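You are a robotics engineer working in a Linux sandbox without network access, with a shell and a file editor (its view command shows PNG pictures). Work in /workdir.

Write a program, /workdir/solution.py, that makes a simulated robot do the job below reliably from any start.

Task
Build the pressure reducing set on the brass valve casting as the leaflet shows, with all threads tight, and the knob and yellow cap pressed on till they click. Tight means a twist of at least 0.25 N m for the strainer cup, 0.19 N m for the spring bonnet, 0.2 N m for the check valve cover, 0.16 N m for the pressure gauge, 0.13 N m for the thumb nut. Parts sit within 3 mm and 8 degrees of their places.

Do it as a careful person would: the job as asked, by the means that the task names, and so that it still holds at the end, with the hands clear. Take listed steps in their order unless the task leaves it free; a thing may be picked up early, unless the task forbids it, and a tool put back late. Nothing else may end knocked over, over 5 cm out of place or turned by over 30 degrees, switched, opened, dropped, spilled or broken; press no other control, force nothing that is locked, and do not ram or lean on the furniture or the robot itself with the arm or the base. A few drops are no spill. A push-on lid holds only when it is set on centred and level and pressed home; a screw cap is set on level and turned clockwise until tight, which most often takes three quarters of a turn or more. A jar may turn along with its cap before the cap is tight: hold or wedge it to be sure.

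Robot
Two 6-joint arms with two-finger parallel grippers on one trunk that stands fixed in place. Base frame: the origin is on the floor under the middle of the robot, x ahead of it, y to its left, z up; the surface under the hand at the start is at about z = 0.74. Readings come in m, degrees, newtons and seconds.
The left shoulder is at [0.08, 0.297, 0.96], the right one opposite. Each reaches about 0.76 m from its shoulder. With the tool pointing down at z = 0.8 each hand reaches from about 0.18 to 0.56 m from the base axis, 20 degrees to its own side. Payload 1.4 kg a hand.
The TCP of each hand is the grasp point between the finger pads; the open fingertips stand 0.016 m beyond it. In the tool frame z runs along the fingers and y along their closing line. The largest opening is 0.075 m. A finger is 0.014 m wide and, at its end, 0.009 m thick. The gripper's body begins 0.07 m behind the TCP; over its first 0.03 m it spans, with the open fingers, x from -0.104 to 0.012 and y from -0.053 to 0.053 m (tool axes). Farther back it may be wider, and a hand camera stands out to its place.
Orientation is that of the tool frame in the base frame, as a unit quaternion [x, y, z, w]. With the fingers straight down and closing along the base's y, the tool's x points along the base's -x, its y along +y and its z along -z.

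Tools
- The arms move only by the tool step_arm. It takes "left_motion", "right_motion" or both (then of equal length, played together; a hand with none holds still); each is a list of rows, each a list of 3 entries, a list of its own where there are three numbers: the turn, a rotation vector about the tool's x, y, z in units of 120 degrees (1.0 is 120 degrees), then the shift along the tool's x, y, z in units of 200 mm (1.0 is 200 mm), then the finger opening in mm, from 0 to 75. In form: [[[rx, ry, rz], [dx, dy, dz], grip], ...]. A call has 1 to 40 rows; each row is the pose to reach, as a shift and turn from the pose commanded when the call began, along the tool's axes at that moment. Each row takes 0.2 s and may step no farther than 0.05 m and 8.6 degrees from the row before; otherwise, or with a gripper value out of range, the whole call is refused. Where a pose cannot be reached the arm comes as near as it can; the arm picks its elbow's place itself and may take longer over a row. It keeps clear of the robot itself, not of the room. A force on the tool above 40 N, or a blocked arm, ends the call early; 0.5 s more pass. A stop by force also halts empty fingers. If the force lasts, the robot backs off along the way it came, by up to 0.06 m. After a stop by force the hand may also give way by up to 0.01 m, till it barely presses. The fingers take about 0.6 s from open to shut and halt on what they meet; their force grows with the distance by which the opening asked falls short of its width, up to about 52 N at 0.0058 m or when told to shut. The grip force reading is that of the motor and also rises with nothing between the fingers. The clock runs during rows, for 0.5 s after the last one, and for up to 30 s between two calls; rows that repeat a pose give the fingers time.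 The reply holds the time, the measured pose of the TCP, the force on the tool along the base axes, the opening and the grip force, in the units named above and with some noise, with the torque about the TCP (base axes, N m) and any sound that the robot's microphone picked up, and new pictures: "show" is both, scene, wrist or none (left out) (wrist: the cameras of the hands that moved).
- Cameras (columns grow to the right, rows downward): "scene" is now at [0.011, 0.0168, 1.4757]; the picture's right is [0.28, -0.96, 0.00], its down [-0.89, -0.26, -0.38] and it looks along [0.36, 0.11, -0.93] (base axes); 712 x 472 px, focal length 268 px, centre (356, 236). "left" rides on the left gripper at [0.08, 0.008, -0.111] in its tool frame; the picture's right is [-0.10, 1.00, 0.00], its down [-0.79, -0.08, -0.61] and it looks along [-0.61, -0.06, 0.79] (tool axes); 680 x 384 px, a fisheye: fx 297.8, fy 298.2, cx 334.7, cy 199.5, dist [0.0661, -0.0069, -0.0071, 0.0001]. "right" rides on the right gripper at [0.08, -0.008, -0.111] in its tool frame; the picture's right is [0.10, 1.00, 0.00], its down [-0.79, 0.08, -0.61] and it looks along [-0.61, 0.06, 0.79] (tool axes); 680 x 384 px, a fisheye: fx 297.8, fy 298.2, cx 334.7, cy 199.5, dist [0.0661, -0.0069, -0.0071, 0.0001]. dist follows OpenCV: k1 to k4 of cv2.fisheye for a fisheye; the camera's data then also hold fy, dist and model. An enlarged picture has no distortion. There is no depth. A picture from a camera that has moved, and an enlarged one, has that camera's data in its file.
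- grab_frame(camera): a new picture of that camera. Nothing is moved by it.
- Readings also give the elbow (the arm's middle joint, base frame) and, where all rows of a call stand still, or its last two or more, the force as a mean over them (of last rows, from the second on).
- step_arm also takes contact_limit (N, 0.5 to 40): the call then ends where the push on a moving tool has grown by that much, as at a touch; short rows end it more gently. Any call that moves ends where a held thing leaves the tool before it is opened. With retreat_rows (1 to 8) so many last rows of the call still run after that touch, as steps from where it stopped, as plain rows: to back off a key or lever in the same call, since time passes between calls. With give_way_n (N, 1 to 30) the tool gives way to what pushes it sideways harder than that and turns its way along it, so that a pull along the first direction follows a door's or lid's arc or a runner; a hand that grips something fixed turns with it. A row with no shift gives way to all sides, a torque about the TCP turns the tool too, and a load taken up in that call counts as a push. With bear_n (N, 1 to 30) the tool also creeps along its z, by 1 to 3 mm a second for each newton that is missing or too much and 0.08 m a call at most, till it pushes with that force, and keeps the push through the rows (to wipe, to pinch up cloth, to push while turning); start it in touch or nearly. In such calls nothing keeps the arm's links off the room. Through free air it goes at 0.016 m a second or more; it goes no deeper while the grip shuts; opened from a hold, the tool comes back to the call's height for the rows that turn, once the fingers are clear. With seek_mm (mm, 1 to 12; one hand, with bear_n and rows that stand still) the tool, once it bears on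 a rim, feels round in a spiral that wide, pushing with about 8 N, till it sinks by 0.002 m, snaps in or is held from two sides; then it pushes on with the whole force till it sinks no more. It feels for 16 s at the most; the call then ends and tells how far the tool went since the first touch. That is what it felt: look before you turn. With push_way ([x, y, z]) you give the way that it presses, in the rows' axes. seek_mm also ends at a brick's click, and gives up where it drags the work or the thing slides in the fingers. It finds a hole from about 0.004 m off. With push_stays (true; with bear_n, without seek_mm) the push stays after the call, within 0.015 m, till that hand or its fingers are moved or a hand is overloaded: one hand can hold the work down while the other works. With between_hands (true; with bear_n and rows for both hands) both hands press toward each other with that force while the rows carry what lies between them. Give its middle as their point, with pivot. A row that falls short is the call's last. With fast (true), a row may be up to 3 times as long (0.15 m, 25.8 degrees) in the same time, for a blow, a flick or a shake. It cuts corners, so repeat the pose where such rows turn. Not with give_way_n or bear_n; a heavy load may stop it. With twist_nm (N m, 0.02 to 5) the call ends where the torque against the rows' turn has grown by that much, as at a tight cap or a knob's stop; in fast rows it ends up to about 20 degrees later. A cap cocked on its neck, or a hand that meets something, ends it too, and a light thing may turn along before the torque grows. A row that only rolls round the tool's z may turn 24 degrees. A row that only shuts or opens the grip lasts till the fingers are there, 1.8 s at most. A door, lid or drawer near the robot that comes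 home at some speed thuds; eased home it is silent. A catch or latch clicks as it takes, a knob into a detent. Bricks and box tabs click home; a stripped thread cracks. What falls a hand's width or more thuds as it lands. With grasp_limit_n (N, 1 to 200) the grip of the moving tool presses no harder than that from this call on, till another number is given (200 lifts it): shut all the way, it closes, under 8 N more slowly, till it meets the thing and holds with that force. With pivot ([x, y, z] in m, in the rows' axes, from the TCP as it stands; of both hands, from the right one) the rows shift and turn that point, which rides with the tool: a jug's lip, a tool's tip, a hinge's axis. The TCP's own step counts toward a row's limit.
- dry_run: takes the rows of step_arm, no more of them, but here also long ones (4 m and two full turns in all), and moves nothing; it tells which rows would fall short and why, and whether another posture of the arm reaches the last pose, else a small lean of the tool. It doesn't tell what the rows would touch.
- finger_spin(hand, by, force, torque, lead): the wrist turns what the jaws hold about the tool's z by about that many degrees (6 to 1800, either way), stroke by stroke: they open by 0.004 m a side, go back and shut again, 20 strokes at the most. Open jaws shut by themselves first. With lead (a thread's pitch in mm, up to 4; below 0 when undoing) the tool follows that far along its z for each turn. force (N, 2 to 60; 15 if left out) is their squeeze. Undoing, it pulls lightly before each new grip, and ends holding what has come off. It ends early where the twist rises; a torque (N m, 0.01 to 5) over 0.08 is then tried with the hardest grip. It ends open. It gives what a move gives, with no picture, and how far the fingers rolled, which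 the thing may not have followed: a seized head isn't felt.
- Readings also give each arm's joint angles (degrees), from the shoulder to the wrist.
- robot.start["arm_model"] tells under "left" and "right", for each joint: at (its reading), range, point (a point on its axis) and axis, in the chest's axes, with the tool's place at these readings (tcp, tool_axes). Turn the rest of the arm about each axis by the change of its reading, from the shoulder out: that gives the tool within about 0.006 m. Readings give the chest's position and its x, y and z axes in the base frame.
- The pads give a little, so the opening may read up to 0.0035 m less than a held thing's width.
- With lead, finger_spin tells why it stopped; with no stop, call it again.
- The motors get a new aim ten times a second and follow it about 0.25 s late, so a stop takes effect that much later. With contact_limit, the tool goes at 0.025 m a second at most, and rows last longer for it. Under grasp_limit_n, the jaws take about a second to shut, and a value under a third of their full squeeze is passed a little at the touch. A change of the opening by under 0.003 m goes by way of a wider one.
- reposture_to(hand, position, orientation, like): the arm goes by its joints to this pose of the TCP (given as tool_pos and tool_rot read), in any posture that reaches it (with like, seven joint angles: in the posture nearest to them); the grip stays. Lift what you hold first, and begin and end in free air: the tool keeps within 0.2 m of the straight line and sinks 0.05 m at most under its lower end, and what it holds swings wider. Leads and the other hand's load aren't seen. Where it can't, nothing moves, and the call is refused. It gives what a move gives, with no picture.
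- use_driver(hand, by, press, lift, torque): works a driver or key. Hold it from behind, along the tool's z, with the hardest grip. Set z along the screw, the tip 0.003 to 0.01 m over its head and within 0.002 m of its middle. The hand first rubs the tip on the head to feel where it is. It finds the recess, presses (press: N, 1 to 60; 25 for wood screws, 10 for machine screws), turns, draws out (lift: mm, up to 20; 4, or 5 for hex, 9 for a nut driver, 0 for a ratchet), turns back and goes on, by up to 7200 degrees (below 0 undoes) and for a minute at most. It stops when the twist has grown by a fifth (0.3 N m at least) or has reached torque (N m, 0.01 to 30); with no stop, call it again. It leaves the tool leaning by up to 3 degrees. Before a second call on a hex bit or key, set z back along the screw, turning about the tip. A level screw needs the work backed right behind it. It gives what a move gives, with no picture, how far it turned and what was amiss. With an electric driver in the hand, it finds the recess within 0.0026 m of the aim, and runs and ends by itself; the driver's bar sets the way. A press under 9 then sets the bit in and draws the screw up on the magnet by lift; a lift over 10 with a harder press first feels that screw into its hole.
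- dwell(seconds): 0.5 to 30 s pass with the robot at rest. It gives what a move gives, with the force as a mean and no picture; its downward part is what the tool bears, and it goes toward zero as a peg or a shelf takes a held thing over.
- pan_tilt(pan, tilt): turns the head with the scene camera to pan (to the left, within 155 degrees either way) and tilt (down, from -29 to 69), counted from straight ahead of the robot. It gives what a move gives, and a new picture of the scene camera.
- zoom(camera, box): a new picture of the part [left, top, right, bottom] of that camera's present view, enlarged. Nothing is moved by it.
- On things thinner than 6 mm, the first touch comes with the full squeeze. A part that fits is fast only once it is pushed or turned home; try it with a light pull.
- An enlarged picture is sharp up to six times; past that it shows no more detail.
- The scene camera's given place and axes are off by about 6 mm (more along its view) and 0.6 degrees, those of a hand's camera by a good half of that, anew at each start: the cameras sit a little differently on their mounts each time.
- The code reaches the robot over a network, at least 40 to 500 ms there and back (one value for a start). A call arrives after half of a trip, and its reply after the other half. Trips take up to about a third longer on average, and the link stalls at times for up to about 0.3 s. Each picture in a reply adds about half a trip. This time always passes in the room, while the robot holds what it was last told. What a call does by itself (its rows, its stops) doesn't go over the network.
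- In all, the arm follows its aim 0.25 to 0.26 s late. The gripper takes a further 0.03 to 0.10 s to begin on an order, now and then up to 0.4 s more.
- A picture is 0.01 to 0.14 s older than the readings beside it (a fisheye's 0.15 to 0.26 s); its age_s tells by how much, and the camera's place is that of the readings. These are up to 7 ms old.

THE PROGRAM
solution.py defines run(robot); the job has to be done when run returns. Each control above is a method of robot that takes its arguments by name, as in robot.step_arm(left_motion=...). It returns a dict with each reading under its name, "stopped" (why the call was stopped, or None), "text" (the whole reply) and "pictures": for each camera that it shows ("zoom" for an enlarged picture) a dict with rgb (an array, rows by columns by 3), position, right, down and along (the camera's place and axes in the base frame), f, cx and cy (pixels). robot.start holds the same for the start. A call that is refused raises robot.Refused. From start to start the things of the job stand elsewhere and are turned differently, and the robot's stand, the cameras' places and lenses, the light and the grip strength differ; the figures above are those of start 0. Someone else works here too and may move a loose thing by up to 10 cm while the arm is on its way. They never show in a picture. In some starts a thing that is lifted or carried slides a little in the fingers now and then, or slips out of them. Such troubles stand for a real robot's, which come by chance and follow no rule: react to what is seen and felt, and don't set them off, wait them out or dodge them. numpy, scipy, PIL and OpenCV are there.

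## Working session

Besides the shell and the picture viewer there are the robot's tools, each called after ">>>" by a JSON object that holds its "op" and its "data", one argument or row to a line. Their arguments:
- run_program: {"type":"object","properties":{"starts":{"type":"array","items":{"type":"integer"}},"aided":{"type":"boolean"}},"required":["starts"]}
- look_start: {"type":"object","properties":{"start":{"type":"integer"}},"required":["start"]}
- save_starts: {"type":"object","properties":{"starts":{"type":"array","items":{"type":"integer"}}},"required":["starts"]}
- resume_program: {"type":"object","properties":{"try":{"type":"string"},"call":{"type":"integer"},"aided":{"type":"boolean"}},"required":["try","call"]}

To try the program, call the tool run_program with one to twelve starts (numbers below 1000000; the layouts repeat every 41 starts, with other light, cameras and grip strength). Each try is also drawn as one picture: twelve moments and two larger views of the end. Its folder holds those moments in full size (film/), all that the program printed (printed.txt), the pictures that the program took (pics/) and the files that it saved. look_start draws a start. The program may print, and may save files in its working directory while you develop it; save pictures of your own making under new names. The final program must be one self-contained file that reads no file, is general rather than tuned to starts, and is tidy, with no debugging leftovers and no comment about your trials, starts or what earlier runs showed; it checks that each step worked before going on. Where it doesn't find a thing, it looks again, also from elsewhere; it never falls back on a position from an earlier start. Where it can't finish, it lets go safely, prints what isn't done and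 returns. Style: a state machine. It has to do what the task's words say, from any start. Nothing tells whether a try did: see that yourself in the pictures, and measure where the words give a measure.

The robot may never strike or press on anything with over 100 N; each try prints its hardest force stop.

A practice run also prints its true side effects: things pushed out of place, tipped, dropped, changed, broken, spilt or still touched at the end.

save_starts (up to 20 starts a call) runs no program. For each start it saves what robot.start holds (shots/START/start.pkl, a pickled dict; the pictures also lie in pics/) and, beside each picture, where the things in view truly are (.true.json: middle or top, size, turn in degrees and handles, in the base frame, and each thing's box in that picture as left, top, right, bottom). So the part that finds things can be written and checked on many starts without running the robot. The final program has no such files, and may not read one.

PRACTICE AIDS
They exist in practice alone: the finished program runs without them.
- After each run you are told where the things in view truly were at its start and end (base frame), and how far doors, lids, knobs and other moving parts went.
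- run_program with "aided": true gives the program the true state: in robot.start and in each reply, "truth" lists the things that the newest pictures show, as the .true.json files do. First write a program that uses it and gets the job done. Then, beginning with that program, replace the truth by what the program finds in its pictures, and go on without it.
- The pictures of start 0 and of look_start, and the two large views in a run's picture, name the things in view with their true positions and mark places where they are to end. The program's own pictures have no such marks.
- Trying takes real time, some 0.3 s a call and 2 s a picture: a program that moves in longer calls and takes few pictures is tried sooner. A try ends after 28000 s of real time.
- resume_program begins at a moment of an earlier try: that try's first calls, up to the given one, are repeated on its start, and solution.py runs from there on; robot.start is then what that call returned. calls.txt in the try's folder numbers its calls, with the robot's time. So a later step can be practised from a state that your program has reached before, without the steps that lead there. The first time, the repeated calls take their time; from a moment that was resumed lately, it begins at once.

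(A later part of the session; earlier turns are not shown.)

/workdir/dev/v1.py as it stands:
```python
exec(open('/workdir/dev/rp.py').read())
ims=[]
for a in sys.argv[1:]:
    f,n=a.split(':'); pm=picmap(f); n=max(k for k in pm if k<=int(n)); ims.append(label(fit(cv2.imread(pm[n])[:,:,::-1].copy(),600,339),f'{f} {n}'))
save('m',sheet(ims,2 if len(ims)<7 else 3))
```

```bash
cd /workdir && cat src/e_kit.py src/f_hand.py && cat dev/y.py dev/off.py
```

```text
# ---------------------------------------------------------------- the kit

MAT, WOOD, BRASS, BLACK, WHITE, GREY, STEEL, BLUE, GREEN, YELLOW, ORANGE, RED, CLEAR = range(13)
ALONG_X = rot([0, np.pi / 2, 0])


def ring(inner, outer, height, colour):
    return Lathe([(inner, 0, colour), (outer, 0), (outer, height), (inner, height)])


SHAPES = {
    "cup seal": ring(18, 21.5, 3.6, BLACK),
    "strainer mesh": Lathe([(9.3, 0, WHITE), (11.6, 0), (11.6, 5.3, GREY), (11.6, 54.7, WHITE), (11.6, 60),
                            (9.3, 60, BLACK)]),
    "strainer cup": Lathe([(18, 0, BLACK), (21.6, 0), (21.6, 14), (19.3, 14, CLEAR), (19.3, 55), (16.5, 61), (0, 61),
                           (0, 57), (15.5, 57), (15.5, 14, BLACK), (18, 14)]),
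    "reducer cartridge": Lathe([(0, 0, BLUE), (11, 0), (11, 16), (6, 16, BRASS), (6, 31.7), (4.8, 33), (0, 33)]),
    "diaphragm": Lathe([(6.4, 0, BLACK), (18, 0), (18, 3), (10, 3, STEEL), (10, 12.3), (9, 13.2), (6.4, 13.2)]),
    "slip ring": ring(14.6, 17.9, 10, WHITE),
    "coil spring": ring(10.2, 13.2, 40, GREEN),
    "spring plate": Lathe([(0, 0, BRASS), (9.2, 0), (9.2, 6), (13.6, 6), (13.6, 9), (6, 9), (6, 18), (5, 19), (0, 19)]),
    "spring bonnet": Lathe([(22.5, 0, BLACK), (25.3, 0), (25.3, 16.7), (23.5, 18.8), (18.3, 18.8), (18.3, 60.4),
                            (17, 62), (8, 62, BRASS), (8, 71.7), (6.8, 73), (0, 73), (0, 58, BLACK), (14.5, 58),
                            (14.5, 14), (22.5, 14)]),
    "setting knob": Lathe([(8.3, 0, GREEN), (17, 0), (17, 15.9), (15, 18), (0, 18), (0, 10), (8.3, 10)]),
    "fibre washer": ring(13.3, 16.5, 3.2, ORANGE),
    "check valve": Lathe([(0, 0, WHITE), (10, 0), (10, 22), (7, 22, GREY), (7, 35.4), (0, 35.4)]),
    "check valve cover": Lathe([(13.5, 0, BRASS), (16.5, 0), (16.5, 11.4), (15.5, 12.5), (10.9, 12.5), (10.9, 21),
                                (12.6, 21), (12.6, 26), (11.9, 27.4), (0, 27.4), (0, 23), (8, 23), (8, 10),
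                                (13.5, 10)]),
    "pressure gauge": Lathe([(0, 0, BRASS), (6.6, 0), (6.6, 14), (9.6, 14), (9.6, 23, BLACK), (18.5, 23), (20.3, 24.2),
                             (20.3, 41), (18.4, 42, WHITE), (0, 42)]),
    "test point cap": Lathe([(5.9, 0, YELLOW), (7.6, 0), (8.1, 0.6), (8.1, 15.5), (7, 17), (0, 17), (0, 11),
                             (4.85, 11), (4.85, 1.2)]),
    "thumb nut": Lathe([(3.5, 0, BRASS), (6, 0), (6, 4.8), (9.4, 4.8), (9.4, 13.8), (3.5, 13.8)]),
    "stop lever": Group(Block((-8.9, -7.4, 0), (-4.85, 7.4, 8), STEEL), Block((4.85, -7.4, 0), (8.9, 7.4, 8), STEEL),
                        Block((-4.85, -7.4, 0), (4.85, -3.5, 8), STEEL), Block((-4.85, 3.5, 0), (4.85, 7.4, 8), STEEL),
                        Block((8.9, -7.4, 4.5), (24, 7.4, 8), STEEL), Block((24, -8.3, 2), (55.5, 8.3, 11.5), RED)),
}

PORTS = {"stem": -113, "strainer": -57, "reducer": 3, "check": 57, "test": 88, "gauge": 122}


def port(name, *profile):
    return Lathe([(0, 14, BRASS), *profile]), (PORTS[name] * MM, 0, 0)


CASTING = Group(
    port("stem", (17, 14), (19.5, 25), (10, 39), (10, 47.3), (3, 47.3), (3, 64.3), (1.9, 65.4), (0, 65.4)),
    port("strainer", (19, 14), (22, 30), (22, 42.2), (17.4, 42.2), (17.4, 54.5), (16.5, 55.5), (13.8, 55.5),
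         (12.5, 54.2), (12.5, 37), (0, 37)),
    port("reducer", (21, 14), (24, 30), (24, 53.6), (21.4, 53.6), (21.4, 64.3), (20.6, 65.2), (19.2, 65.2),
         (18.4, 64.2), (18.4, 53.4), (12.8, 53.4), (11.8, 52.4), (11.8, 37), (0, 37)),
    port("check", (14, 14), (16.3, 30), (16.3, 50), (12.9, 50), (12.9, 60.7), (12.1, 61.5), (11.4, 61.5), (10.3, 60.4),
         (10.3, 37), (0, 37)),
    port("test", (8.4, 14), (8.4, 45), (4.6, 45), (4.6, 54.2), (3.6, 55.4), (0, 55.4)),
    port("gauge", (10.4, 14), (10.4, 51.5), (8.1, 51.5), (6.8, 50.4), (6.8, 37), (0, 37)),
    (Lathe([(0, 0, BRASS), (12.8, 0), (12.8, 13), (19.3, 13), (19.3, 25), (16.3, 25), (16.3, 299), (19.3, 299),
            (19.3, 311), (12.8, 311), (12.8, 324), (0, 324)]), (-0.161, 0, 0.0215), ALONG_X),
    *[Block((s - 10.3, -36, 0), (s + 10.3, 36, 6), BRASS) for s in (-57, 97)],
    Block((-117.4, -3.1, 47), (-108.6, 3.1, 55), BRASS), Block((-147, -4.3, 38), (-140, 4.3, 49), BRASS))


class Kind:
    """What is known of a part; heights are in mm above the casting's feet.

    seat: where its foot ends up. mouth: where its foot can first catch on something.
    start: where its foot is when it is let go, or when turning or pressing begins.
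    tip: how far above its foot the fingertips hold it for fitting.
    aside: how far along the tool's x it lies from where the hand's slanting view puts it.
    plain: the share of its edges that must be met in a picture of it in its place. fix: how it is made fast.
    """

    def __init__(self, name, port, seat, start, mouth, tip, aside, plain, fix=None, torque=0.0, pitch=1.5,
                 either_way=False, top_heavy=False):
        self.name, self.shape, self.port, self.plain = name, SHAPES[name], PORTS[port] * MM, plain
        self.seat, self.start, self.mouth, self.tip, self.aside = np.array([seat, start, mouth, tip, aside]) * MM
        self.fix, self.torque, self.pitch = fix, torque, pitch * MM
        self.round, self.either_way, self.top_heavy = isinstance(self.shape, Lathe), either_way, top_heavy
        self.seated = Solid(self.shape, [self.port, 0, self.seat], rot_z(np.pi))

    @cached_property
    def points(self):
        return skin_of(self.shape, 1.5 * MM)[0]

    @cached_property
    def colours(self):
        return skin_of(self.shape, 1.5 * MM)[2]

    @cached_property
    def height(self):
        return self.points[:, 2].max()

    @cached_property
    def diameter(self):
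        return 2 * self.points[:, 1].max()

    @cached_property
    def lies(self):
        """The tilts at which the part can rest, upright first, each with how far off it may be let go."""
        tilts = np.arange(-1, 182) * DEG
        section = (self.points.mean(0) - self.points)[:, 1:]
        bends = np.diff(np.sign(np.diff(np.max(section @ [np.sin(tilts), np.cos(tilts)], 0))))
        lows, peaks = tilts[1:-1][bends > 0], tilts[1:-1][bends < 0]
        slacks = [np.min(peaks[peaks > low] - low, initial=np.pi / 2) / 2 for low in lows]
        return [(low, 3 * DEG if self.top_heavy and not low else slack)
                for low, slack in zip(lows, slacks) if slack > 4 * DEG]


KINDS = {kind.name: kind for kind in (
    Kind("cup seal", "strainer", 42, 43, 55.5, 0, 0.4, 0.7, either_way=True),
    Kind("strainer mesh", "strainer", 37, 38, 55.5, 38, -0.8, 0.5, either_way=True),
    Kind("strainer cup", "strainer", 46, 50.5, 55.5, 36, -0.9, 0.55, "screw", 0.25),
    Kind("reducer cartridge", "reducer", 37, 42, 53.5, 27, 0.4, 0.65),
    Kind("diaphragm", "reducer", 53, 59, 70, 7, 0.6, 0.76),
    Kind("slip ring", "reducer", 57, 58.5, 65, 5.5, 0.6, 0.78, either_way=True),
    Kind("coil spring", "reducer", 57, 58, 68, 22, -1.0, 0.43, either_way=True),
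    Kind("spring plate", "reducer", 91, 91.5, 97, 12, -0.4, 0.76),
    Kind("spring bonnet", "reducer", 53, 57.5, 65, 40, -0.6, 0.6, "screw", 0.19),
    Kind("setting knob", "reducer", 115, 118, 126, 3, 0.5, 0.6, "click"),
    Kind("fibre washer", "check", 49, 50.5, 61.5, 0, 1.1, 0.8, either_way=True),
    Kind("check valve", "check", 37, 40, 61.5, 26, 0.8, 0.55),
    Kind("check valve cover", "check", 53, 57.5, 61.5, 4, 1.0, 0.55, "screw", 0.2),
    Kind("test point cap", "test", 44, 47, 55.4, 8, 1.2, 0.6, "click"),
    Kind("pressure gauge", "gauge", 40, 44.5, 51.5, 27, 0.3, 0.6, "screw", 0.16, top_heavy=True),
    Kind("stop lever", "stem", 48, 49, 65.6, 1, -0.2, 0.6),
    Kind("thumb nut", "stem", 56, 62, 65.6, 6, -0.3, 0.6, "screw", 0.13, pitch=1.0))}


@lru_cache(maxsize=None)
def assembly(*names):
    """The casting with these parts in their places, as one shape."""
    pieces = CASTING.pieces + [piece for name in names for piece in KINDS[name].seated.pieces()]
    return Group(*[(piece.shape, piece.p, piece.R) for piece in pieces])


def peg(x, y, radius, height):
    return Solid(Lathe([(0, 0, WOOD), (radius, 0), (radius, height), (0, height)]), (x * MM, y * MM, 0))


PEGS = [peg(100, 140, 12, 10), peg(-38, 140, 19, 13), peg(-38, 70, 14, 10), peg(-38, -70, 14, 13),
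        peg(30, 70, 14, 11), peg(100, -140, 11, 13),
        Solid(Block((-116, 14, 0), (-88, 26, 10), WOOD)), Solid(Block((-116, 62, 0), (-88, 69, 10), WOOD))]
SOCKETS = {name: Solid(SHAPES[name], np.array(place) * MM, rot_z(np.pi / 2)) for name, place in (
    ("strainer mesh", (100, 140, 10)), ("cup seal", (-38, 140, 10)), ("diaphragm", (-38, 70, 10)),
    ("fibre washer", (-38, -70, 10)), ("stop lever", (-102, 20, 6)))}
LEAFLET = Hull([(x, y, z) for x, z in ((-4, 0), (-4, 6), (120, 275), (170, 275), (170, 0)) for y in (-218, 218)])
BODY = Solid(Hull(list(itertools.product((-100, 160), (-450, 450), (735, 860)))))


# ---------------------------------------------------------------- the gripper

FINGERTIP = 16.5 * MM
FINGER_OUTLINE = np.array([[(5.4, 6.5, -3.2), (5.4, 3.3, 14.8)], [(5.4, 0, 14.8), (-5.0, 0, 14.8)],
                           [(-5.0, 0, 14.8), (-23.2, 0.5, -3.2)]]) * MM


def finger(side):
    """One finger in the tool frame, with its pad on the plane y = 0."""
    levels = [(15.5, -5.2, 3.4), (-5, -25, 7), (-36, -56, 22), (-50, -92, 28), (-62, -92, 28)]
    return Group(*[Hull([(x, side * y, z) for z, back, thick in pair for x in (5.6, back) for y in (0, thick)])
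                   for pair in zip(levels, levels[1:])])


FINGERS = {side: finger(side) for side in (-1, 1)}
PALM = Hull(list(itertools.product((-107, 15), (-56, 56), (-102, -60))))


def fingers_at(p, R, width):
    """The fingers' pieces for a tool pose and an opening in mm."""
    return [Solid(piece.shape, p + R[:, 1] * side * width * MM / 2, R)
            for side, group in FINGERS.items() for piece in group.pieces]


def find_mount(view, width):
    """The camera's true place in the tool frame, from a picture of the open fingers in that frame."""
    share = np.linspace(0.12, 0.88, 14)[:, None]
    line = np.concatenate([a + share * (b - a) for a, b in FINGER_OUTLINE]) + [0, width * MM / 2, 0]
    along = np.repeat(unit(FINGER_OUTLINE[:, 1] - FINGER_OUTLINE[:, 0]), len(share), 0)
    image, pixels = tone(view, 2.0), []
    shifts = np.stack(np.meshgrid(*[np.arange(-70, 71, 2)] * 2), -1).reshape(-1, 1, 2)
    for mirror in ([1, 1, 1], [1, -1, 1]):
        guess = view.project(line * mirror)
        normals = 2 * unit(view.project((line + 1e-4 * along) * mirror) - guess)[:, ::-1] * [1, -1]
        contrast = norm(sample(image, guess + shifts + normals) - sample(image, guess + shifts - normals))
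        pixels.append(guess + shifts[np.minimum(contrast, 1.2).mean(1).argmax()])
    points, tangents = (np.r_[v, v * [1, -1, 1]] for v in (line, along))
    p = gauss_newton(lambda p: (view.posed(p, view.R).project(points) - np.concatenate(pixels)).ravel(),
                     view.p, np.full(3, 1e-5))[0]
    p, met, _ = fit_edges(lambda _: [(lambda p: (view.posed(p, view.R), points), tangents, None)],
                          p, [4 * MM] * 3, np.array([1, 0.6, 0.4]) * MM)
    return p if met > 0.6 and norm(p - view.p) < 14 * MM else None


# ---- dev logging wrappers (never changes what the program decides, but for skipping a part that fails)
import resource
def T_of(job,name,cam='right'):
    R=job.robot; t=R.truth.get(name); return t
def wrapm(cls,name,after=None,before=None):
    f=getattr(cls,name)
    def g(self,*a,**k):
        c=before(self,*a,**k) if before else None
        r=f(self,*a,**k)
        if after:
            try: after(self,r,c,*a,**k)
            except Exception: print('LOGERR',traceback.format_exc()[-400:])
        return r
    g.__name__=name; setattr(cls,name,g)
JOB=None; LASTV={}; REC=[]
def rec(tag,**k):
    """keeps the last wide+zoom poses (pictures are in pics/ by call number) and the scene"""
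    S=JOB.scene; ps=lambda s:s and (s.p,s.R)
    REC.append(dict(tag=tag,n=JOB.robot.n,views=dict(LASTV),casting=ps(S.casting),fitted=list(S.fitted),loose={n:ps(s) for n,s in S.loose.items()},board=(S.board.centre,S.board.yaw),leaflet=ps(S.leaflet),
                    arms={h:(*a.pose,a.width) for h,a in JOB.rig.arms.items()},truth={o['name']:o for o in JOB.robot.last.get('truth') or []},alltruth=dict(JOB.robot.truth),models={h:a.model.x for h,a in JOB.rig.arms.items()},**k))
    pickle.dump(REC,open('REC.pkl','wb'))
def _v(key,v): LASTV[key+'0']=LASTV.get(key); LASTV[key]=(JOB.robot.npic,v.p,v.R)
wrapm(Rig,'hand_view',lambda s,r,c,*a,**k:(_v('wide',r[0]),LASTV.__setitem__('mat',r[1])))
wrapm(Rig,'hand_zoom',lambda s,r,c,*a,**k:_v('zoom',r))
Q=[]
for _n in ('confirm','search','follow'): wrapm(Evidence,_n,lambda s,r,c,*a,_n=_n,**k:Q.append(f'{_n[0]}{r.quality:.2f}'))
SH=[]; _refine=refine
def refine(*a,**k): r=_refine(*a,**k); SH.append(round(float(r[1]),2)); return r
def clr(*a,**k): Q.clear(); SH.clear()
def off_of():
    return at_height(JOB.scene.casting.p-JOB.robot.truth['valve casting']['centre'],0) if 'valve casting' in JOB.robot.truth else np.zeros(3)
def a_survey(s,r,c,*a):
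    print(f'SURVEY t {JOB.robot.t:.0f} missing',[k.name for k in s.missing()],'casting',s.casting.p[:2]*1000,f'{azimuth(s.casting.R[:,0])/DEG:.0f} sh {SH[0]}','tilted',{n:round(angle_between(p.axis,UP)/DEG) for n,p in s.loose.items() if p.axis[2]<.999},f'mem {resource.getrusage(0).ru_maxrss/1000:.0f}'); rec('survey')
wrapm(Scene,'survey',a_survey,clr)
wrapm(Scene,'look_round',lambda s,r,c,arm,pt:(print('  scan',arm.hand,pt[:2],[k.name for k in s.missing()]),rec('scan',point=pt)))
_look_at=Scene.look_at
def look_at(self,arm,kind):
    clr(); was=self.loose[kind.name]
    f=None
    try: f=_look_at(self,arm,kind); return f
    finally:
        t=JOB.robot.truth.get(kind.name,{})
        print(f'  look {arm.hand[0]} {kind.name} mat {LASTV["mat"]:d}',*Q[:4],SH,'moved',f and (f.middle-was.middle)*1000,'tilt',f and round(angle_between(f.axis,UP)/DEG),t.get('tilt'),f'n {JOB.robot.n}'); rec('look',kind=kind.name,hand=arm.hand,was=(was.p,was.R))
Scene.look_at=look_at
_lac=Scene.look_at_casting
def look_at_casting(self,arm,wide,point,others):
    clr(); was=self.casting
    try: return _lac(self,arm,wide,point,others)
    finally:
        print(f'    port mat {LASTV["mat"]:d}',*Q,SH,'moved',(self.casting.at(was.local(point))-point)[:2]*1000,f'{wrap(azimuth(self.casting.R[:,0])-azimuth(was.R[:,0]))/DEG:.1f}'); rec('port',point=point,was=(was.p,was.R),kind=JOB.todo[0].name)
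Scene.look_at_casting=look_at_casting
wrapm(Handling,'pick',lambda s,r,c,kind,g:print(f'  pick {g.arm.hand[0]} {kind.name} c {g.cost:.1f} lean {g.lean/DEG:.0f} at',g.p[:2],f'w {g.width:.0f}/{g.arm.width:.1f} ok {r} t {JOB.robot.t:.0f}'))
wrapm(Handling,'close_on',lambda s,r,c,kind,part,g:print('    closed at',(g.arm.pose[0]-g.p)*1000))
wrapm(Fitting,'retake',None,lambda F,part:print('    RETAKE'))
wrapm(Handling,'put_down',lambda s,r,c:print('  put',s.scene.loose[s.kind.name].p,'q',s.lie))
wrapm(Handling,'slide_casting',lambda s,r,c,shift:print('  slid',shift*1000,(s.scene.casting.p-c)*1000),lambda s,shift:s.scene.casting.p.copy())
wrapm(Handling,'look_at_held',lambda s,r,c:(print('    held',SH,'d',(s.held.p-s.taken.p)*1000,'axis',s.held.axis[:2]/DEG),rec('held',kind=s.kind.name,held=(s.held.p,s.held.R),taken=(s.taken.p,s.taken.R))),clr)
def where(F): p,R=F.arm.pose; return ((p+R@F.offset-F.site.at(0))*1000).round(1)
wrapm(Fitting,'plan',lambda F,r,c,*a:print(f'    yaw {F.yaw/DEG:.0f} span {F.on/DEG:.0f} {F.back/DEG:.0f} d {norm((F.site.at(0)-base_of("right"))[:2])*1000:.0f}'))
TR=[]
wrapm(Fitting,'line_up',lambda F,r,c,*a:TR.append(f'L{where(F)}'))
wrapm(Fitting,'sink',lambda F,r,c,*a:TR.append(f'S{where(F)}'))
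def a_enter(F,r,c): print('    enter',r,*TR,f'E{where(F)}' if 'mean force' in str(F.arm.reply.keys()) and F.arm.aim is None else '',f'start {F.kind.start*1000:.0f}',f'n {JOB.robot.n}'); TR.clear()
wrapm(Fitting,'enter',a_enter)
wrapm(Fitting,'stroke',lambda F,r,c,*a,**k:None if k.get('fast') else TR.append(f"{r[0]/DEG:.0f}{'!' if r[1] else ''}"))
wrapm(Arm,'twist',lambda A,r,c,*a,**k:TR.append(f'{A.torque[2]*100:.0f}'))
wrapm(Fitting,'tighten',lambda F,r,c,*a:TR.append(f']{r} {F.screwed/DEG:.0f}'),lambda F,*a:TR.append('['))
_fasten=Fitting.fasten
def fasten(F):
    try: return _fasten(F)
    finally:
        if F.kind.fix: print('    fasten',F.fast,*TR,where(F),f'F {F.arm.force[2]:.0f}')
        TR.clear()
Fitting.fasten=fasten
def true_seat(kind):
    R=JOB.robot; t={o['name']:o for o in R.last.get('truth') or []}.get(kind.name); c=R.truth.get('valve casting')
    if not t or not c: return None
    d=(np.array(t['centre'])-c['centre']-kind.port*heading(c['yaw']*DEG))[:2]*1000
    return d,(t['foot_top_z'][0]-.74-kind.seat)*1000,t['tilt']
def a_inspect(F,so,c,*a):
    n=len(np.arange(F.kind.seat,F.kind.mouth+2*MM,3*MM)); t=true_seat(F.kind); bad=t and ((F.kind.round and norm(t[0])>4) or abs(t[1])>2 or (t[2]>5 and not(F.kind.either_way and t[2]>175)))
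    print('    SEEN',so and f'dz {(so.p[2]-TABLE_Z-F.kind.seat)*1000:.1f} tilt {angle_between(so.axis,UP)/DEG:.0f}',f'sh {max(SH[-n:]):.2f}','TRUE',t and f'{t[0]} dz {t[1]:.0f} tilt {t[2]}','BAD' if bad else '',f't {JOB.robot.t:.0f} n {JOB.robot.n}'); rec('check',kind=F.kind.name,true=t)
wrapm(Fitting,'inspect',a_inspect)
_choose=Job.choose
def choose(self):
    if self.todo and getattr(self,'cur',None)!=self.todo[0].name:
        self.cur=self.todo[0].name; print(f'== {self.cur} t {self.robot.t:.0f}'); stash(self.robot,self,self.cur) if STASH else None
    if self.todo and self.todo[0].name==STOP_AT: return self.finish
    return _choose(self)
Job.choose=choose
_after=Job.after
def after(self,state,trouble):
    print('!!',state.__name__,str(trouble)[:200],f't {self.robot.t:.0f} n {self.robot.n}',self.robot.truth.get(self.todo[0].name) if self.todo else ''); TR and print('    tr',*TR); TR.clear()
    if SKIP and self.setbacks>=SKIP and state!=self.set_up and self.todo and self.setbacks<SKIP+3:
        print('SKIPPED',self.todo[0].name); self.fitting=None; del self.todo[0]; self.setbacks=self.handlings=0; self.hands.spurned.clear(); self.skips=getattr(self,'skips',0)+1
        if self.skips>3: self.todo=[]
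        self.scene.missing=lambda S=self.scene:[k for k in self.todo if k.name not in S.loose]
        return self.recover if self.todo else self.finish
    return _after(self,state,trouble)
Job.after=after
def guard(f):
    def g(self):
        try: return f(self)
        except (Trouble,self.robot.Refused): raise
        except Exception as e: print('CRASH',traceback.format_exc()[-1500:]); raise Trouble('crash '+repr(e))
    g.__name__=f.__name__; return g
for _n in ('set_up','choose','place_casting','clear_away','find','fetch','fit','check','revisit','advance','recover','finish'): setattr(Job,_n,guard(getattr(Job,_n)))
import fcntl,ctypes
_sv=Scene.survey
def survey(self,*a):
    with open('/workdir/tmp/lock','w') as L:
        fcntl.flock(L,fcntl.LOCK_EX)
        try: return _sv(self,*a)
        finally: ctypes.CDLL('libc.so.6').malloc_trim(0)
Scene.survey=survey
SKIP,STOP_AT,STASH=5,None,False
def run(robot):
    global JOB
    robot=Counted(robot); JOB=Job(robot); robot.rig=JOB.rig; JOB.run(); print(f'END t {robot.t:.0f} cpu {time.process_time():.0f}')
"""offline planning: hands_at(folder, n) gives a Handling as it stood at call n"""
exec(open('/workdir/dev/rp.py').read())
class OffArm(Arm):
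    def __init__(s,hand,x=None,mount=None):
        s.hand=hand; s.model=ArmModel(hand); s.play=np.zeros(6); s.grip=s.width=75.; s.aim=None
        if x is not None: s.model.x=x.copy()
        s.q=inverse(hand,HOME[hand],tool_turn(0)); s.mount_p,s.mount_R,s.camera=mount
    def blocked(s,postures):
        cloud=gripper_cloud(0,40)[::2]
        return np.array([BODY.distance(placed(cloud,*s.model.pose(q,s.play))).min()<-0.004 for q in postures])
class OffRig: pass
def kept(folder):
    fn=f'/workdir/keep/{folder}.pkl'
    if not os.path.exists(fn):
        n,wide,T=next(head_sets(folder)); weight=MatMap(T).weight>0
        C={c[0]:c[3] for c in calls(folder)}; R=recs(folder); X={}; M={}
        for h in SIDE:
            m=ArmModel(h); last=None
            for r in R[1:]:
                if 'models' in r: m.x=r['models'][h]; continue
                k=max(k for k in C if k<=r['n'] and h+'_tool_pos' in C[k]); q=q_of(C[k],h)
                if last is None or norm(q-last)>0.05: m.learn(q,np.zeros(6),*r['arms'][h][:2],np.diag([1e-6]*3+[1e-5]*3)); last=q
            X[h]=m.x; cam=load(f'/workdir/start0/pics/000_{h}.png'); cam.rgb=None
            r0=dict(left=([0.3057,0.2506,0.9742],[0,1,.003,.002]),right=([0.2697,-0.0334,0.9759],[-.003,1,.004,-.001]))[h]; p,Rr=np.array(r0[0]),from_quaternion(r0[1])
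            M[h]=(Rr.T@(cam.p-p),Rr.T@cam.R,cam.__dict__)
        pickle.dump(dict(weight=np.packbits(weight),X=X,M=M,recs=R),open(fn,'wb'))
    return pickle.load(open(fn,'rb'))
def hands_at(folder,n,tags=None):
    K=kept(folder); r=[r for r in K['recs'] if r['n']<=n and (tags is None or r['tag'] in tags)][-1]
    rig=OffRig(); rig.board=Board(*r['board']); rig.mat=OffRig(); rig.mat.grid=plane_grid(MAP_ORIGIN,MAP_SHAPE,MM,TABLE_Z); rig.mat.weight=np.unpackbits(K['weight']).reshape(MAP_SHAPE)
    def cam(d): v=object.__new__(View); v.__dict__.update(d); return v
    rig.arms={h:OffArm(h,K['X'][h],(*K['M'][h][:2],cam(K['M'][h][2]))) for h in SIDE}
    S=Scene(rig); S.casting=Solid(CASTING,*r['casting']); S.add_leaflet(r['leaflet'] and Solid(LEAFLET,*r['leaflet']))
    S.fitted=list(r['fitted']); S.loose={k:Solid(SHAPES[k],*v) for k,v in r['loose'].items()}
    H=Handling(rig,S); H.make_way=lambda *a:None; H.rec=r; return H
def plan_pic(H,stances=(),solids=()):
    S=H.scene; T=S.terrain(); h=np.maximum(T.floor,T.things); im=cv2.applyColorMap(np.clip((h-.73)/.14*255,0,255).astype(np.uint8),cv2.COLORMAP_VIRIDIS)[...,::-1].copy()
    for s in stances:
        c=placed(gripper_cloud(round(s.width),round(s.opening)),s.p,s.R); i,j=cells_of(c); im[i,j]=np.where(c[:,2:]<.8,(255,0,0),(255,200,200))
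    for s in solids: im[cells_of(s.skin(2*MM)[0])]=(255,255,255)
    return np.ascontiguousarray(im[::-1,::-1])
def say(g): return g and f'{g.arm.hand[0]} c {g.cost:.1f} lean {g.lean/DEG:.0f} yaw {azimuth(g.R[:,1])/DEG-90:.0f} pitch {np.arctan2(g.R[2,0],-g.R[2,2])/DEG:.0f} p {g.p*1000} open {g.opening:.0f}'
```

```bash
cd /workdir && cat src/c_arm.py | sed -n 95,325p; grep -n "check valve" -A0 runs/031_start3/OUT.txt | cut -c1-260 | head -30
```

```text
        return base + x[16:19] + tilt @ (p + R @ x[22:25] - base), tilt @ R @ rot(x[25:28])

    def pose(self, q, play):
        p, R = self.predict(self.x, q, play, self.weight_torques(q))
        if self.nudge is None:
            return p, R
        where, shift, turn = self.nudge
        near = np.exp(-(norm(q - where) / 0.7) ** 2)
        return p + near * shift, rot(near * turn) @ R

    def joints(self, p, R, play):
        """The motor angles that put the hand truly at this pose."""
        aim_p, aim_R = p, R
        q = inverse(self.hand, p, R)
        for _ in range(4):
            if np.isnan(q).any():
                q = inverse(self.hand, aim_p - 0.03 * unit(at_height(p - base_of(self.hand), 0)), aim_R)
                if np.isnan(q).any():
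                    return q
            read_p, read_R, _ = forward(self.hand, q)
            true_p, true_R = self.pose(q, play)
            aim_p, aim_R = read_p + p - true_p, read_R @ true_R.T @ R
            q = inverse(self.hand, aim_p, aim_R)
        return q

    def learn(self, q, play, p, R, covariance):
        """Takes in a measured pose of the hand; covariance is that of its (shift, turn)."""
        torques, old = self.weight_torques(q), self.x

        def miss(x):
            model_p, model_R = self.predict(x, q, play, torques)
            return np.r_[p - model_p, rotvec(R @ model_R.T)]

        scatter = np.diag(np.r_[[0.6 * MM] * 3, [0.1 * DEG] * 3] ** 2)
        whiten = np.linalg.cholesky(np.linalg.inv(covariance + scatter)).T
        prior = np.linalg.cholesky(self.info).T
        self.x, self.info = gauss_newton(lambda x: np.r_[whiten @ miss(x), prior @ (x - old)],
                                         old, np.full(len(old), 1e-6))
        rest = scatter @ np.linalg.solve(covariance + scatter, miss(self.x))
        self.nudge = (q, rest[:3], rest[3:])


class Arm:
    """One arm, moved in true coordinates.

    The motors' aim is kept as joint angles; it is unknown after a call that the robot steered itself.
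    """

    def __init__(self, robot, hand):
        self.robot, self.hand = robot, hand
        self.model = ArmModel(hand)
        self.play = np.zeros(6)
        self.grip, self.clicked = OPEN, False
        self.q = self.aim = None
        self.read(robot.start)
        self.camera = View(robot.start["pictures"][hand])
        p, R, _ = forward(hand, self.q)
        self.mount_p, self.mount_R = R.T @ (self.camera.p - p), R.T @ self.camera.R

    def read(self, reply):
        def value(name):
            return np.array(reply[f"{self.hand}_{name}"], float)

        q = inverse(self.hand, value("tool_pos"), from_quaternion(value("tool_rot")))
        if np.isnan(q).any():
            q = self.q
        if self.q is not None:
            self.play = np.clip(self.play + (q - self.q) / JOINT_PLAY * 2, -1, 1)
        self.q, self.reply = q, reply
        self.force, self.torque = value("contact_force"), value("torque")
        self.width = float(value("grip_width")) / MM
        self.clicked |= "snap" in str(reply.get("heard"))
        return reply

    @property
    def pose(self):
        return self.model.pose(self.q, self.play)

    def solve(self, p, R):
        q = self.model.joints(p, R, self.play)
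        q = self.model.joints(p, R, np.clip(self.play + np.nan_to_num(q - self.q) / JOINT_PLAY * 2, -1, 1))
        if joint_room(q) < 0:
            raise Trouble(f"the {self.hand} arm cannot reach there")
        return q

    def reaches(self, p, R, margin):
        return joint_room(self.model.joints(p, R, np.zeros(6))) > margin

    def solve_near(self, p, R):
        """As solve, but the tool may lean outward to reach farther."""
        side = cross(unit(at_height(p - base_of(self.hand), 0)), UP)
        for lean in np.arange(0, 50, 4) * DEG:
            q = self.model.joints(p, rot(side * lean) @ R, self.play)
            if joint_room(q) >= 0:
                return q
        raise Trouble(f"the {self.hand} arm cannot reach there")

    def rows(self, aims, grips):
        p0, R0, _ = forward(self.hand, self.q if self.aim is None else self.aim)
        poses = [forward(self.hand, q)[:2] for q in aims]
        return {self.hand + "_motion": [
            [(rotvec(R0.T @ R) / (120 * DEG)).tolist(), (R0.T @ (p - p0) / 0.2).tolist(),
             float(np.clip(grip, 0, OPEN))] for (p, R), grip in zip(poses, grips)]}

    def blocked(self, postures):
        """Asks the robot which of these postures would meet its own body."""
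        aims = [*np.linspace(self.q, postures[0], 7)[1:-1], *postures]
        text = self.robot.dry_run(**self.rows(aims, [self.grip] * len(aims)))["text"]
        short = re.search(r"fall short: row ([\d, ]+)", text)
        return np.isin(np.arange(len(postures)) + 6, [int(row) for row in re.findall(r"\d+", short[1] if short else "")])

    def send(self, aims, **options):
        reply = self.read(self.robot.step_arm(**self.rows(aims, [self.grip] * len(aims)), **options))
        self.aim = None if reply["stopped"] or "bear_n" in options or "out of reach" in reply["text"] else aims[-1]
        return reply

    def stay(self, rows=1, grip=None, **options):
        """Rows that stand still: to work the fingers, or to let the robot press."""
        self.grip = self.grip if grip is None else grip
        aim = self.aim
        reply = self.send([self.q if aim is None else aim] * rows, **options)
        if aim is None:
            self.aim = None
        return reply

    def twist(self, angle, **options):
        """Adds to the aim a turn about the tool's z, and holds it for a reading."""
        rows = [[[0, 0, angle / (120 * DEG)], [0, 0, 0], self.grip]] * 3
        self.aim = None
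        return self.read(self.robot.step_arm(**{self.hand + "_motion": rows}, **options))

    def relax(self):
        """Takes the load off the joints."""
        self.aim_at(self.q)
        self.aim = self.q if self.aim is None else self.aim

    def aim_at(self, aim):
        """Gives the motors an aim near by, whatever their aim was before."""
        p, R, _ = forward(self.hand, aim)
        try:
            reply = self.read(self.robot.reposture_to(
                hand=self.hand, position=p.tolist(), orientation=to_quaternion(R).tolist(),
                like=self.reply[f"{self.hand}_joint angles"]))
        except self.robot.Refused:
            return self.send(self.split([aim], 0.046, 8.2 * DEG)[:40])
        self.aim = None if reply["stopped"] else aim
        return reply

    def rest(self):
        """Lets the joints creep to a halt."""
        self.read(self.robot.dwell(seconds=0.5))

    def lead(self, path):
        """Aims that lead a joint path by the friction, so that the joints follow it."""
        aims, last = [], self.q
        lag = np.zeros(6) if self.aim is None else np.clip(self.aim - self.q, -2 * FRICTION_LAG, 2 * FRICTION_LAG)
        softness = (0.25 + 0.9 * np.exp(-norm(path[-1] - self.q) / (1.5 * DEG))) * DEG
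        for q in path:
            step = q - last
            lag = lag + (WEIGHT_LAG + np.sign(step) * FRICTION_LAG - lag) * (1 - np.exp(-np.abs(step) / softness))
            aims.append(np.clip(q + lag, JOINT_LOW, JOINT_HIGH))
            last = q
        return aims

    def split(self, aims, shift, turn):
        """Adds rows where a step would be too long."""
        rows, last = [], self.q if self.aim is None else self.aim
        for q in aims:
            for count in itertools.count(1):
                steps = [last + (q - last) * k / count for k in range(count + 1)]
                poses = [forward(self.hand, s) for s in steps]
                if all(norm(b[0] - a[0]) <= shift and norm(rotvec(b[1] @ a[1].T)) <= turn
                       for a, b in zip(poses, poses[1:])):
                    break
            rows += steps[1:]
            last = q
        return rows

    def play_path(self, path, fast=False, grip=None, **options):
        """Follows a joint path; gives the last reply, which tells of any stop."""
        if self.aim is None:
            self.relax()
        reach = 2.2 if fast else 1.0
        rows = self.split(self.lead(path), 0.046 * reach, 8.2 * DEG * reach)
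        self.grip = self.grip if grip is None else grip
        if fast:
            rows.append(rows[-1])
            options["fast"] = True
        for first in range(0, len(rows), 40):
            reply = self.send(rows[first:first + 40], **options)
            if self.aim is None:
                break
        return reply

    def line(self, p, R, step):
        """The joint path of a straight move."""
        p0, R0 = self.pose
        turn = rotvec(R @ R0.T)
        count = int(max(1, np.ceil(norm(p - p0) / step), np.ceil(norm(turn) / (7 * DEG))))
        return [self.solve(p0 + (p - p0) * k / count, rot(turn * k / count) @ R0) for k in range(1, count + 1)]

    def move(self, p, R, step=0.03, **options):
        return self.play_path(self.line(p, R, step), **options)

    def creep(self, q):
        """A short and exact step."""
        return self.aim_at(self.lead([q])[-1])

    def approach(self, p, R, within):
        """Creeps to a pose in free air; within is how far off it may stay along each axis, in mm."""
        goal = p
        for count in range(4):
            self.creep(self.solve_near(goal, R))
            miss = p - self.pose[0]
            if norm(miss / within) < MM:
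                break
            goal = goal + np.clip(miss, -3 * MM, 3 * MM) / 2 * (count > 0)

    def place_camera(self, view):
        """Gives a picture just taken by this hand's camera its true pose."""
        p, R = self.pose
        return view.posed(p + R @ self.mount_p, R @ forward(self.hand, self.q)[1].T @ view.R)

    def learn(self, guess, view, info):
        """Takes in a picture whose pose was guessed as one thing and found to be another."""
        p, R = self.pose
        turn = view.R @ guess.R.T
        lever = turn @ (p - guess.p)
        carry = np.eye(6)
        carry[:3, 3:] = cross(np.eye(3), lever).T
        self.model.learn(self.q, self.play, view.p + lever, turn @ R, carry @ np.linalg.inv(info) @ carry.T)
1:SURVEY t 14 missing [] casting [ 269.01 -189.92] -82 sh 0.49 tilted {'check valve': 76} mem 275
--
5:SURVEY t 120 missing [] casting [ 314.86 -192.39] -83 sh 0.49 tilted {'check valve': 76} mem 331
--
150:== check valve t 1112
151:  look r check valve mat 1 c0.00 s0.10 s0.22 s0.34 [] moved None tilt None 90 n 916
152:!! fetch the check valve is not where it was seen t 1130 n 916 {'name': 'check valve', 'centre': [0.181, 0.297, 0.75], 'size': [0.02, 0.02, 0.036], 'yaw': 90.0, 'tilt': 90, 'foot_top_z': [0.74, 0.76]}
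153:Setback in fetch: the check valve is not where it was seen
154:SURVEY t 1146 missing [] casting [ 314.61 -190.58] -84 sh 0.5 tilted {'check valve': 90} mem 345
155:  look l check valve mat 1 c0.00 s0.29 [] moved None tilt None 90 n 941
156:!! fetch the check valve is not where it was seen t 1159 n 941 {'name': 'check valve', 'centre': [0.181, 0.297, 0.75], 'size': [0.02, 0.02, 0.036], 'yaw': 90.0, 'tilt': 90, 'foot_top_z': [0.74, 0.76]}
157:Setback in fetch: the check valve is not where it was seen
158:SURVEY t 1176 missing [] casting [ 314.61 -190.58] -84 sh 0.5 tilted {'check valve': 75} mem 345
159:  look r check valve mat 1 c0.00 s0.00 s0.06 s0.05 [] moved None tilt None 90 n 977
160:!! fetch the check valve is not where it was seen t 1194 n 977 {'name': 'check valve', 'centre': [0.181, 0.297, 0.75], 'size': [0.02, 0.02, 0.036], 'yaw': 90.0, 'tilt': 90, 'foot_top_z': [0.74, 0.76]}
161:Setback in fetch: the check valve is not where it was seen
162:SURVEY t 1208 missing [] casting [ 314.61 -190.59] -84 sh 0.5 tilted {'check valve': 90} mem 345
163:  look l check valve mat 1 c0.04 s0.40 [] moved None tilt None 90 n 1000
164:!! fetch the check valve is not where it was seen t 1220 n 1000 {'name': 'check valve', 'centre': [0.181, 0.297, 0.75], 'size': [0.02, 0.02, 0.036], 'yaw': 90.0, 'tilt': 90, 'foot_top_z': [0.74, 0.76]}
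165:Setback in fetch: the check valve is not where it was seen
166:SURVEY t 1237 missing [] casting [ 314.61 -190.58] -84 sh 0.5 tilted {'check valve': 90} mem 345
167:  look l check valve mat 1 c0.00 s0.31 [0.24, 0.26] moved [ 18.99 -13.15   8.96] tilt 50 90 n 1025
168:!! fetch no way was found to take the check valve as it lay t 1250 n 1025 {'name': 'check valve', 'centre': [0.181, 0.297, 0.75], 'size': [0.02, 0.02, 0.036], 'yaw': 90.0, 'tilt': 90, 'foot_top_z': [0.74, 0.76]}
169:Setback in fetch: no way was found to take the check valve as it lay
170:SURVEY t 1268 missing [] casting [ 314.61 -190.58] -84 sh 0.5 tilted {'check valve': 50} mem 345
171:  look l check valve mat 1 c0.00 s0.37 [] moved None tilt None 90 n 1050
172:!! fetch the check valve is not where it was seen t 1281 n 1050 {'name': 'check valve', 'centre': [0.181, 0.297, 0.75], 'size': [0.02, 0.02, 0.036], 'yaw': 90.0, 'tilt': 90, 'foot_top_z': [0.74, 0.76]}
173:SKIPPED check valve
--
175:== check valve cover t 1297
```

```bash
cd /workdir && rm -f tmp/m.png; python3 dev/v1.py 031_start3:916 031_start3:941 031_start3:1000 031_start3:1025
```

```text
(no output)
```

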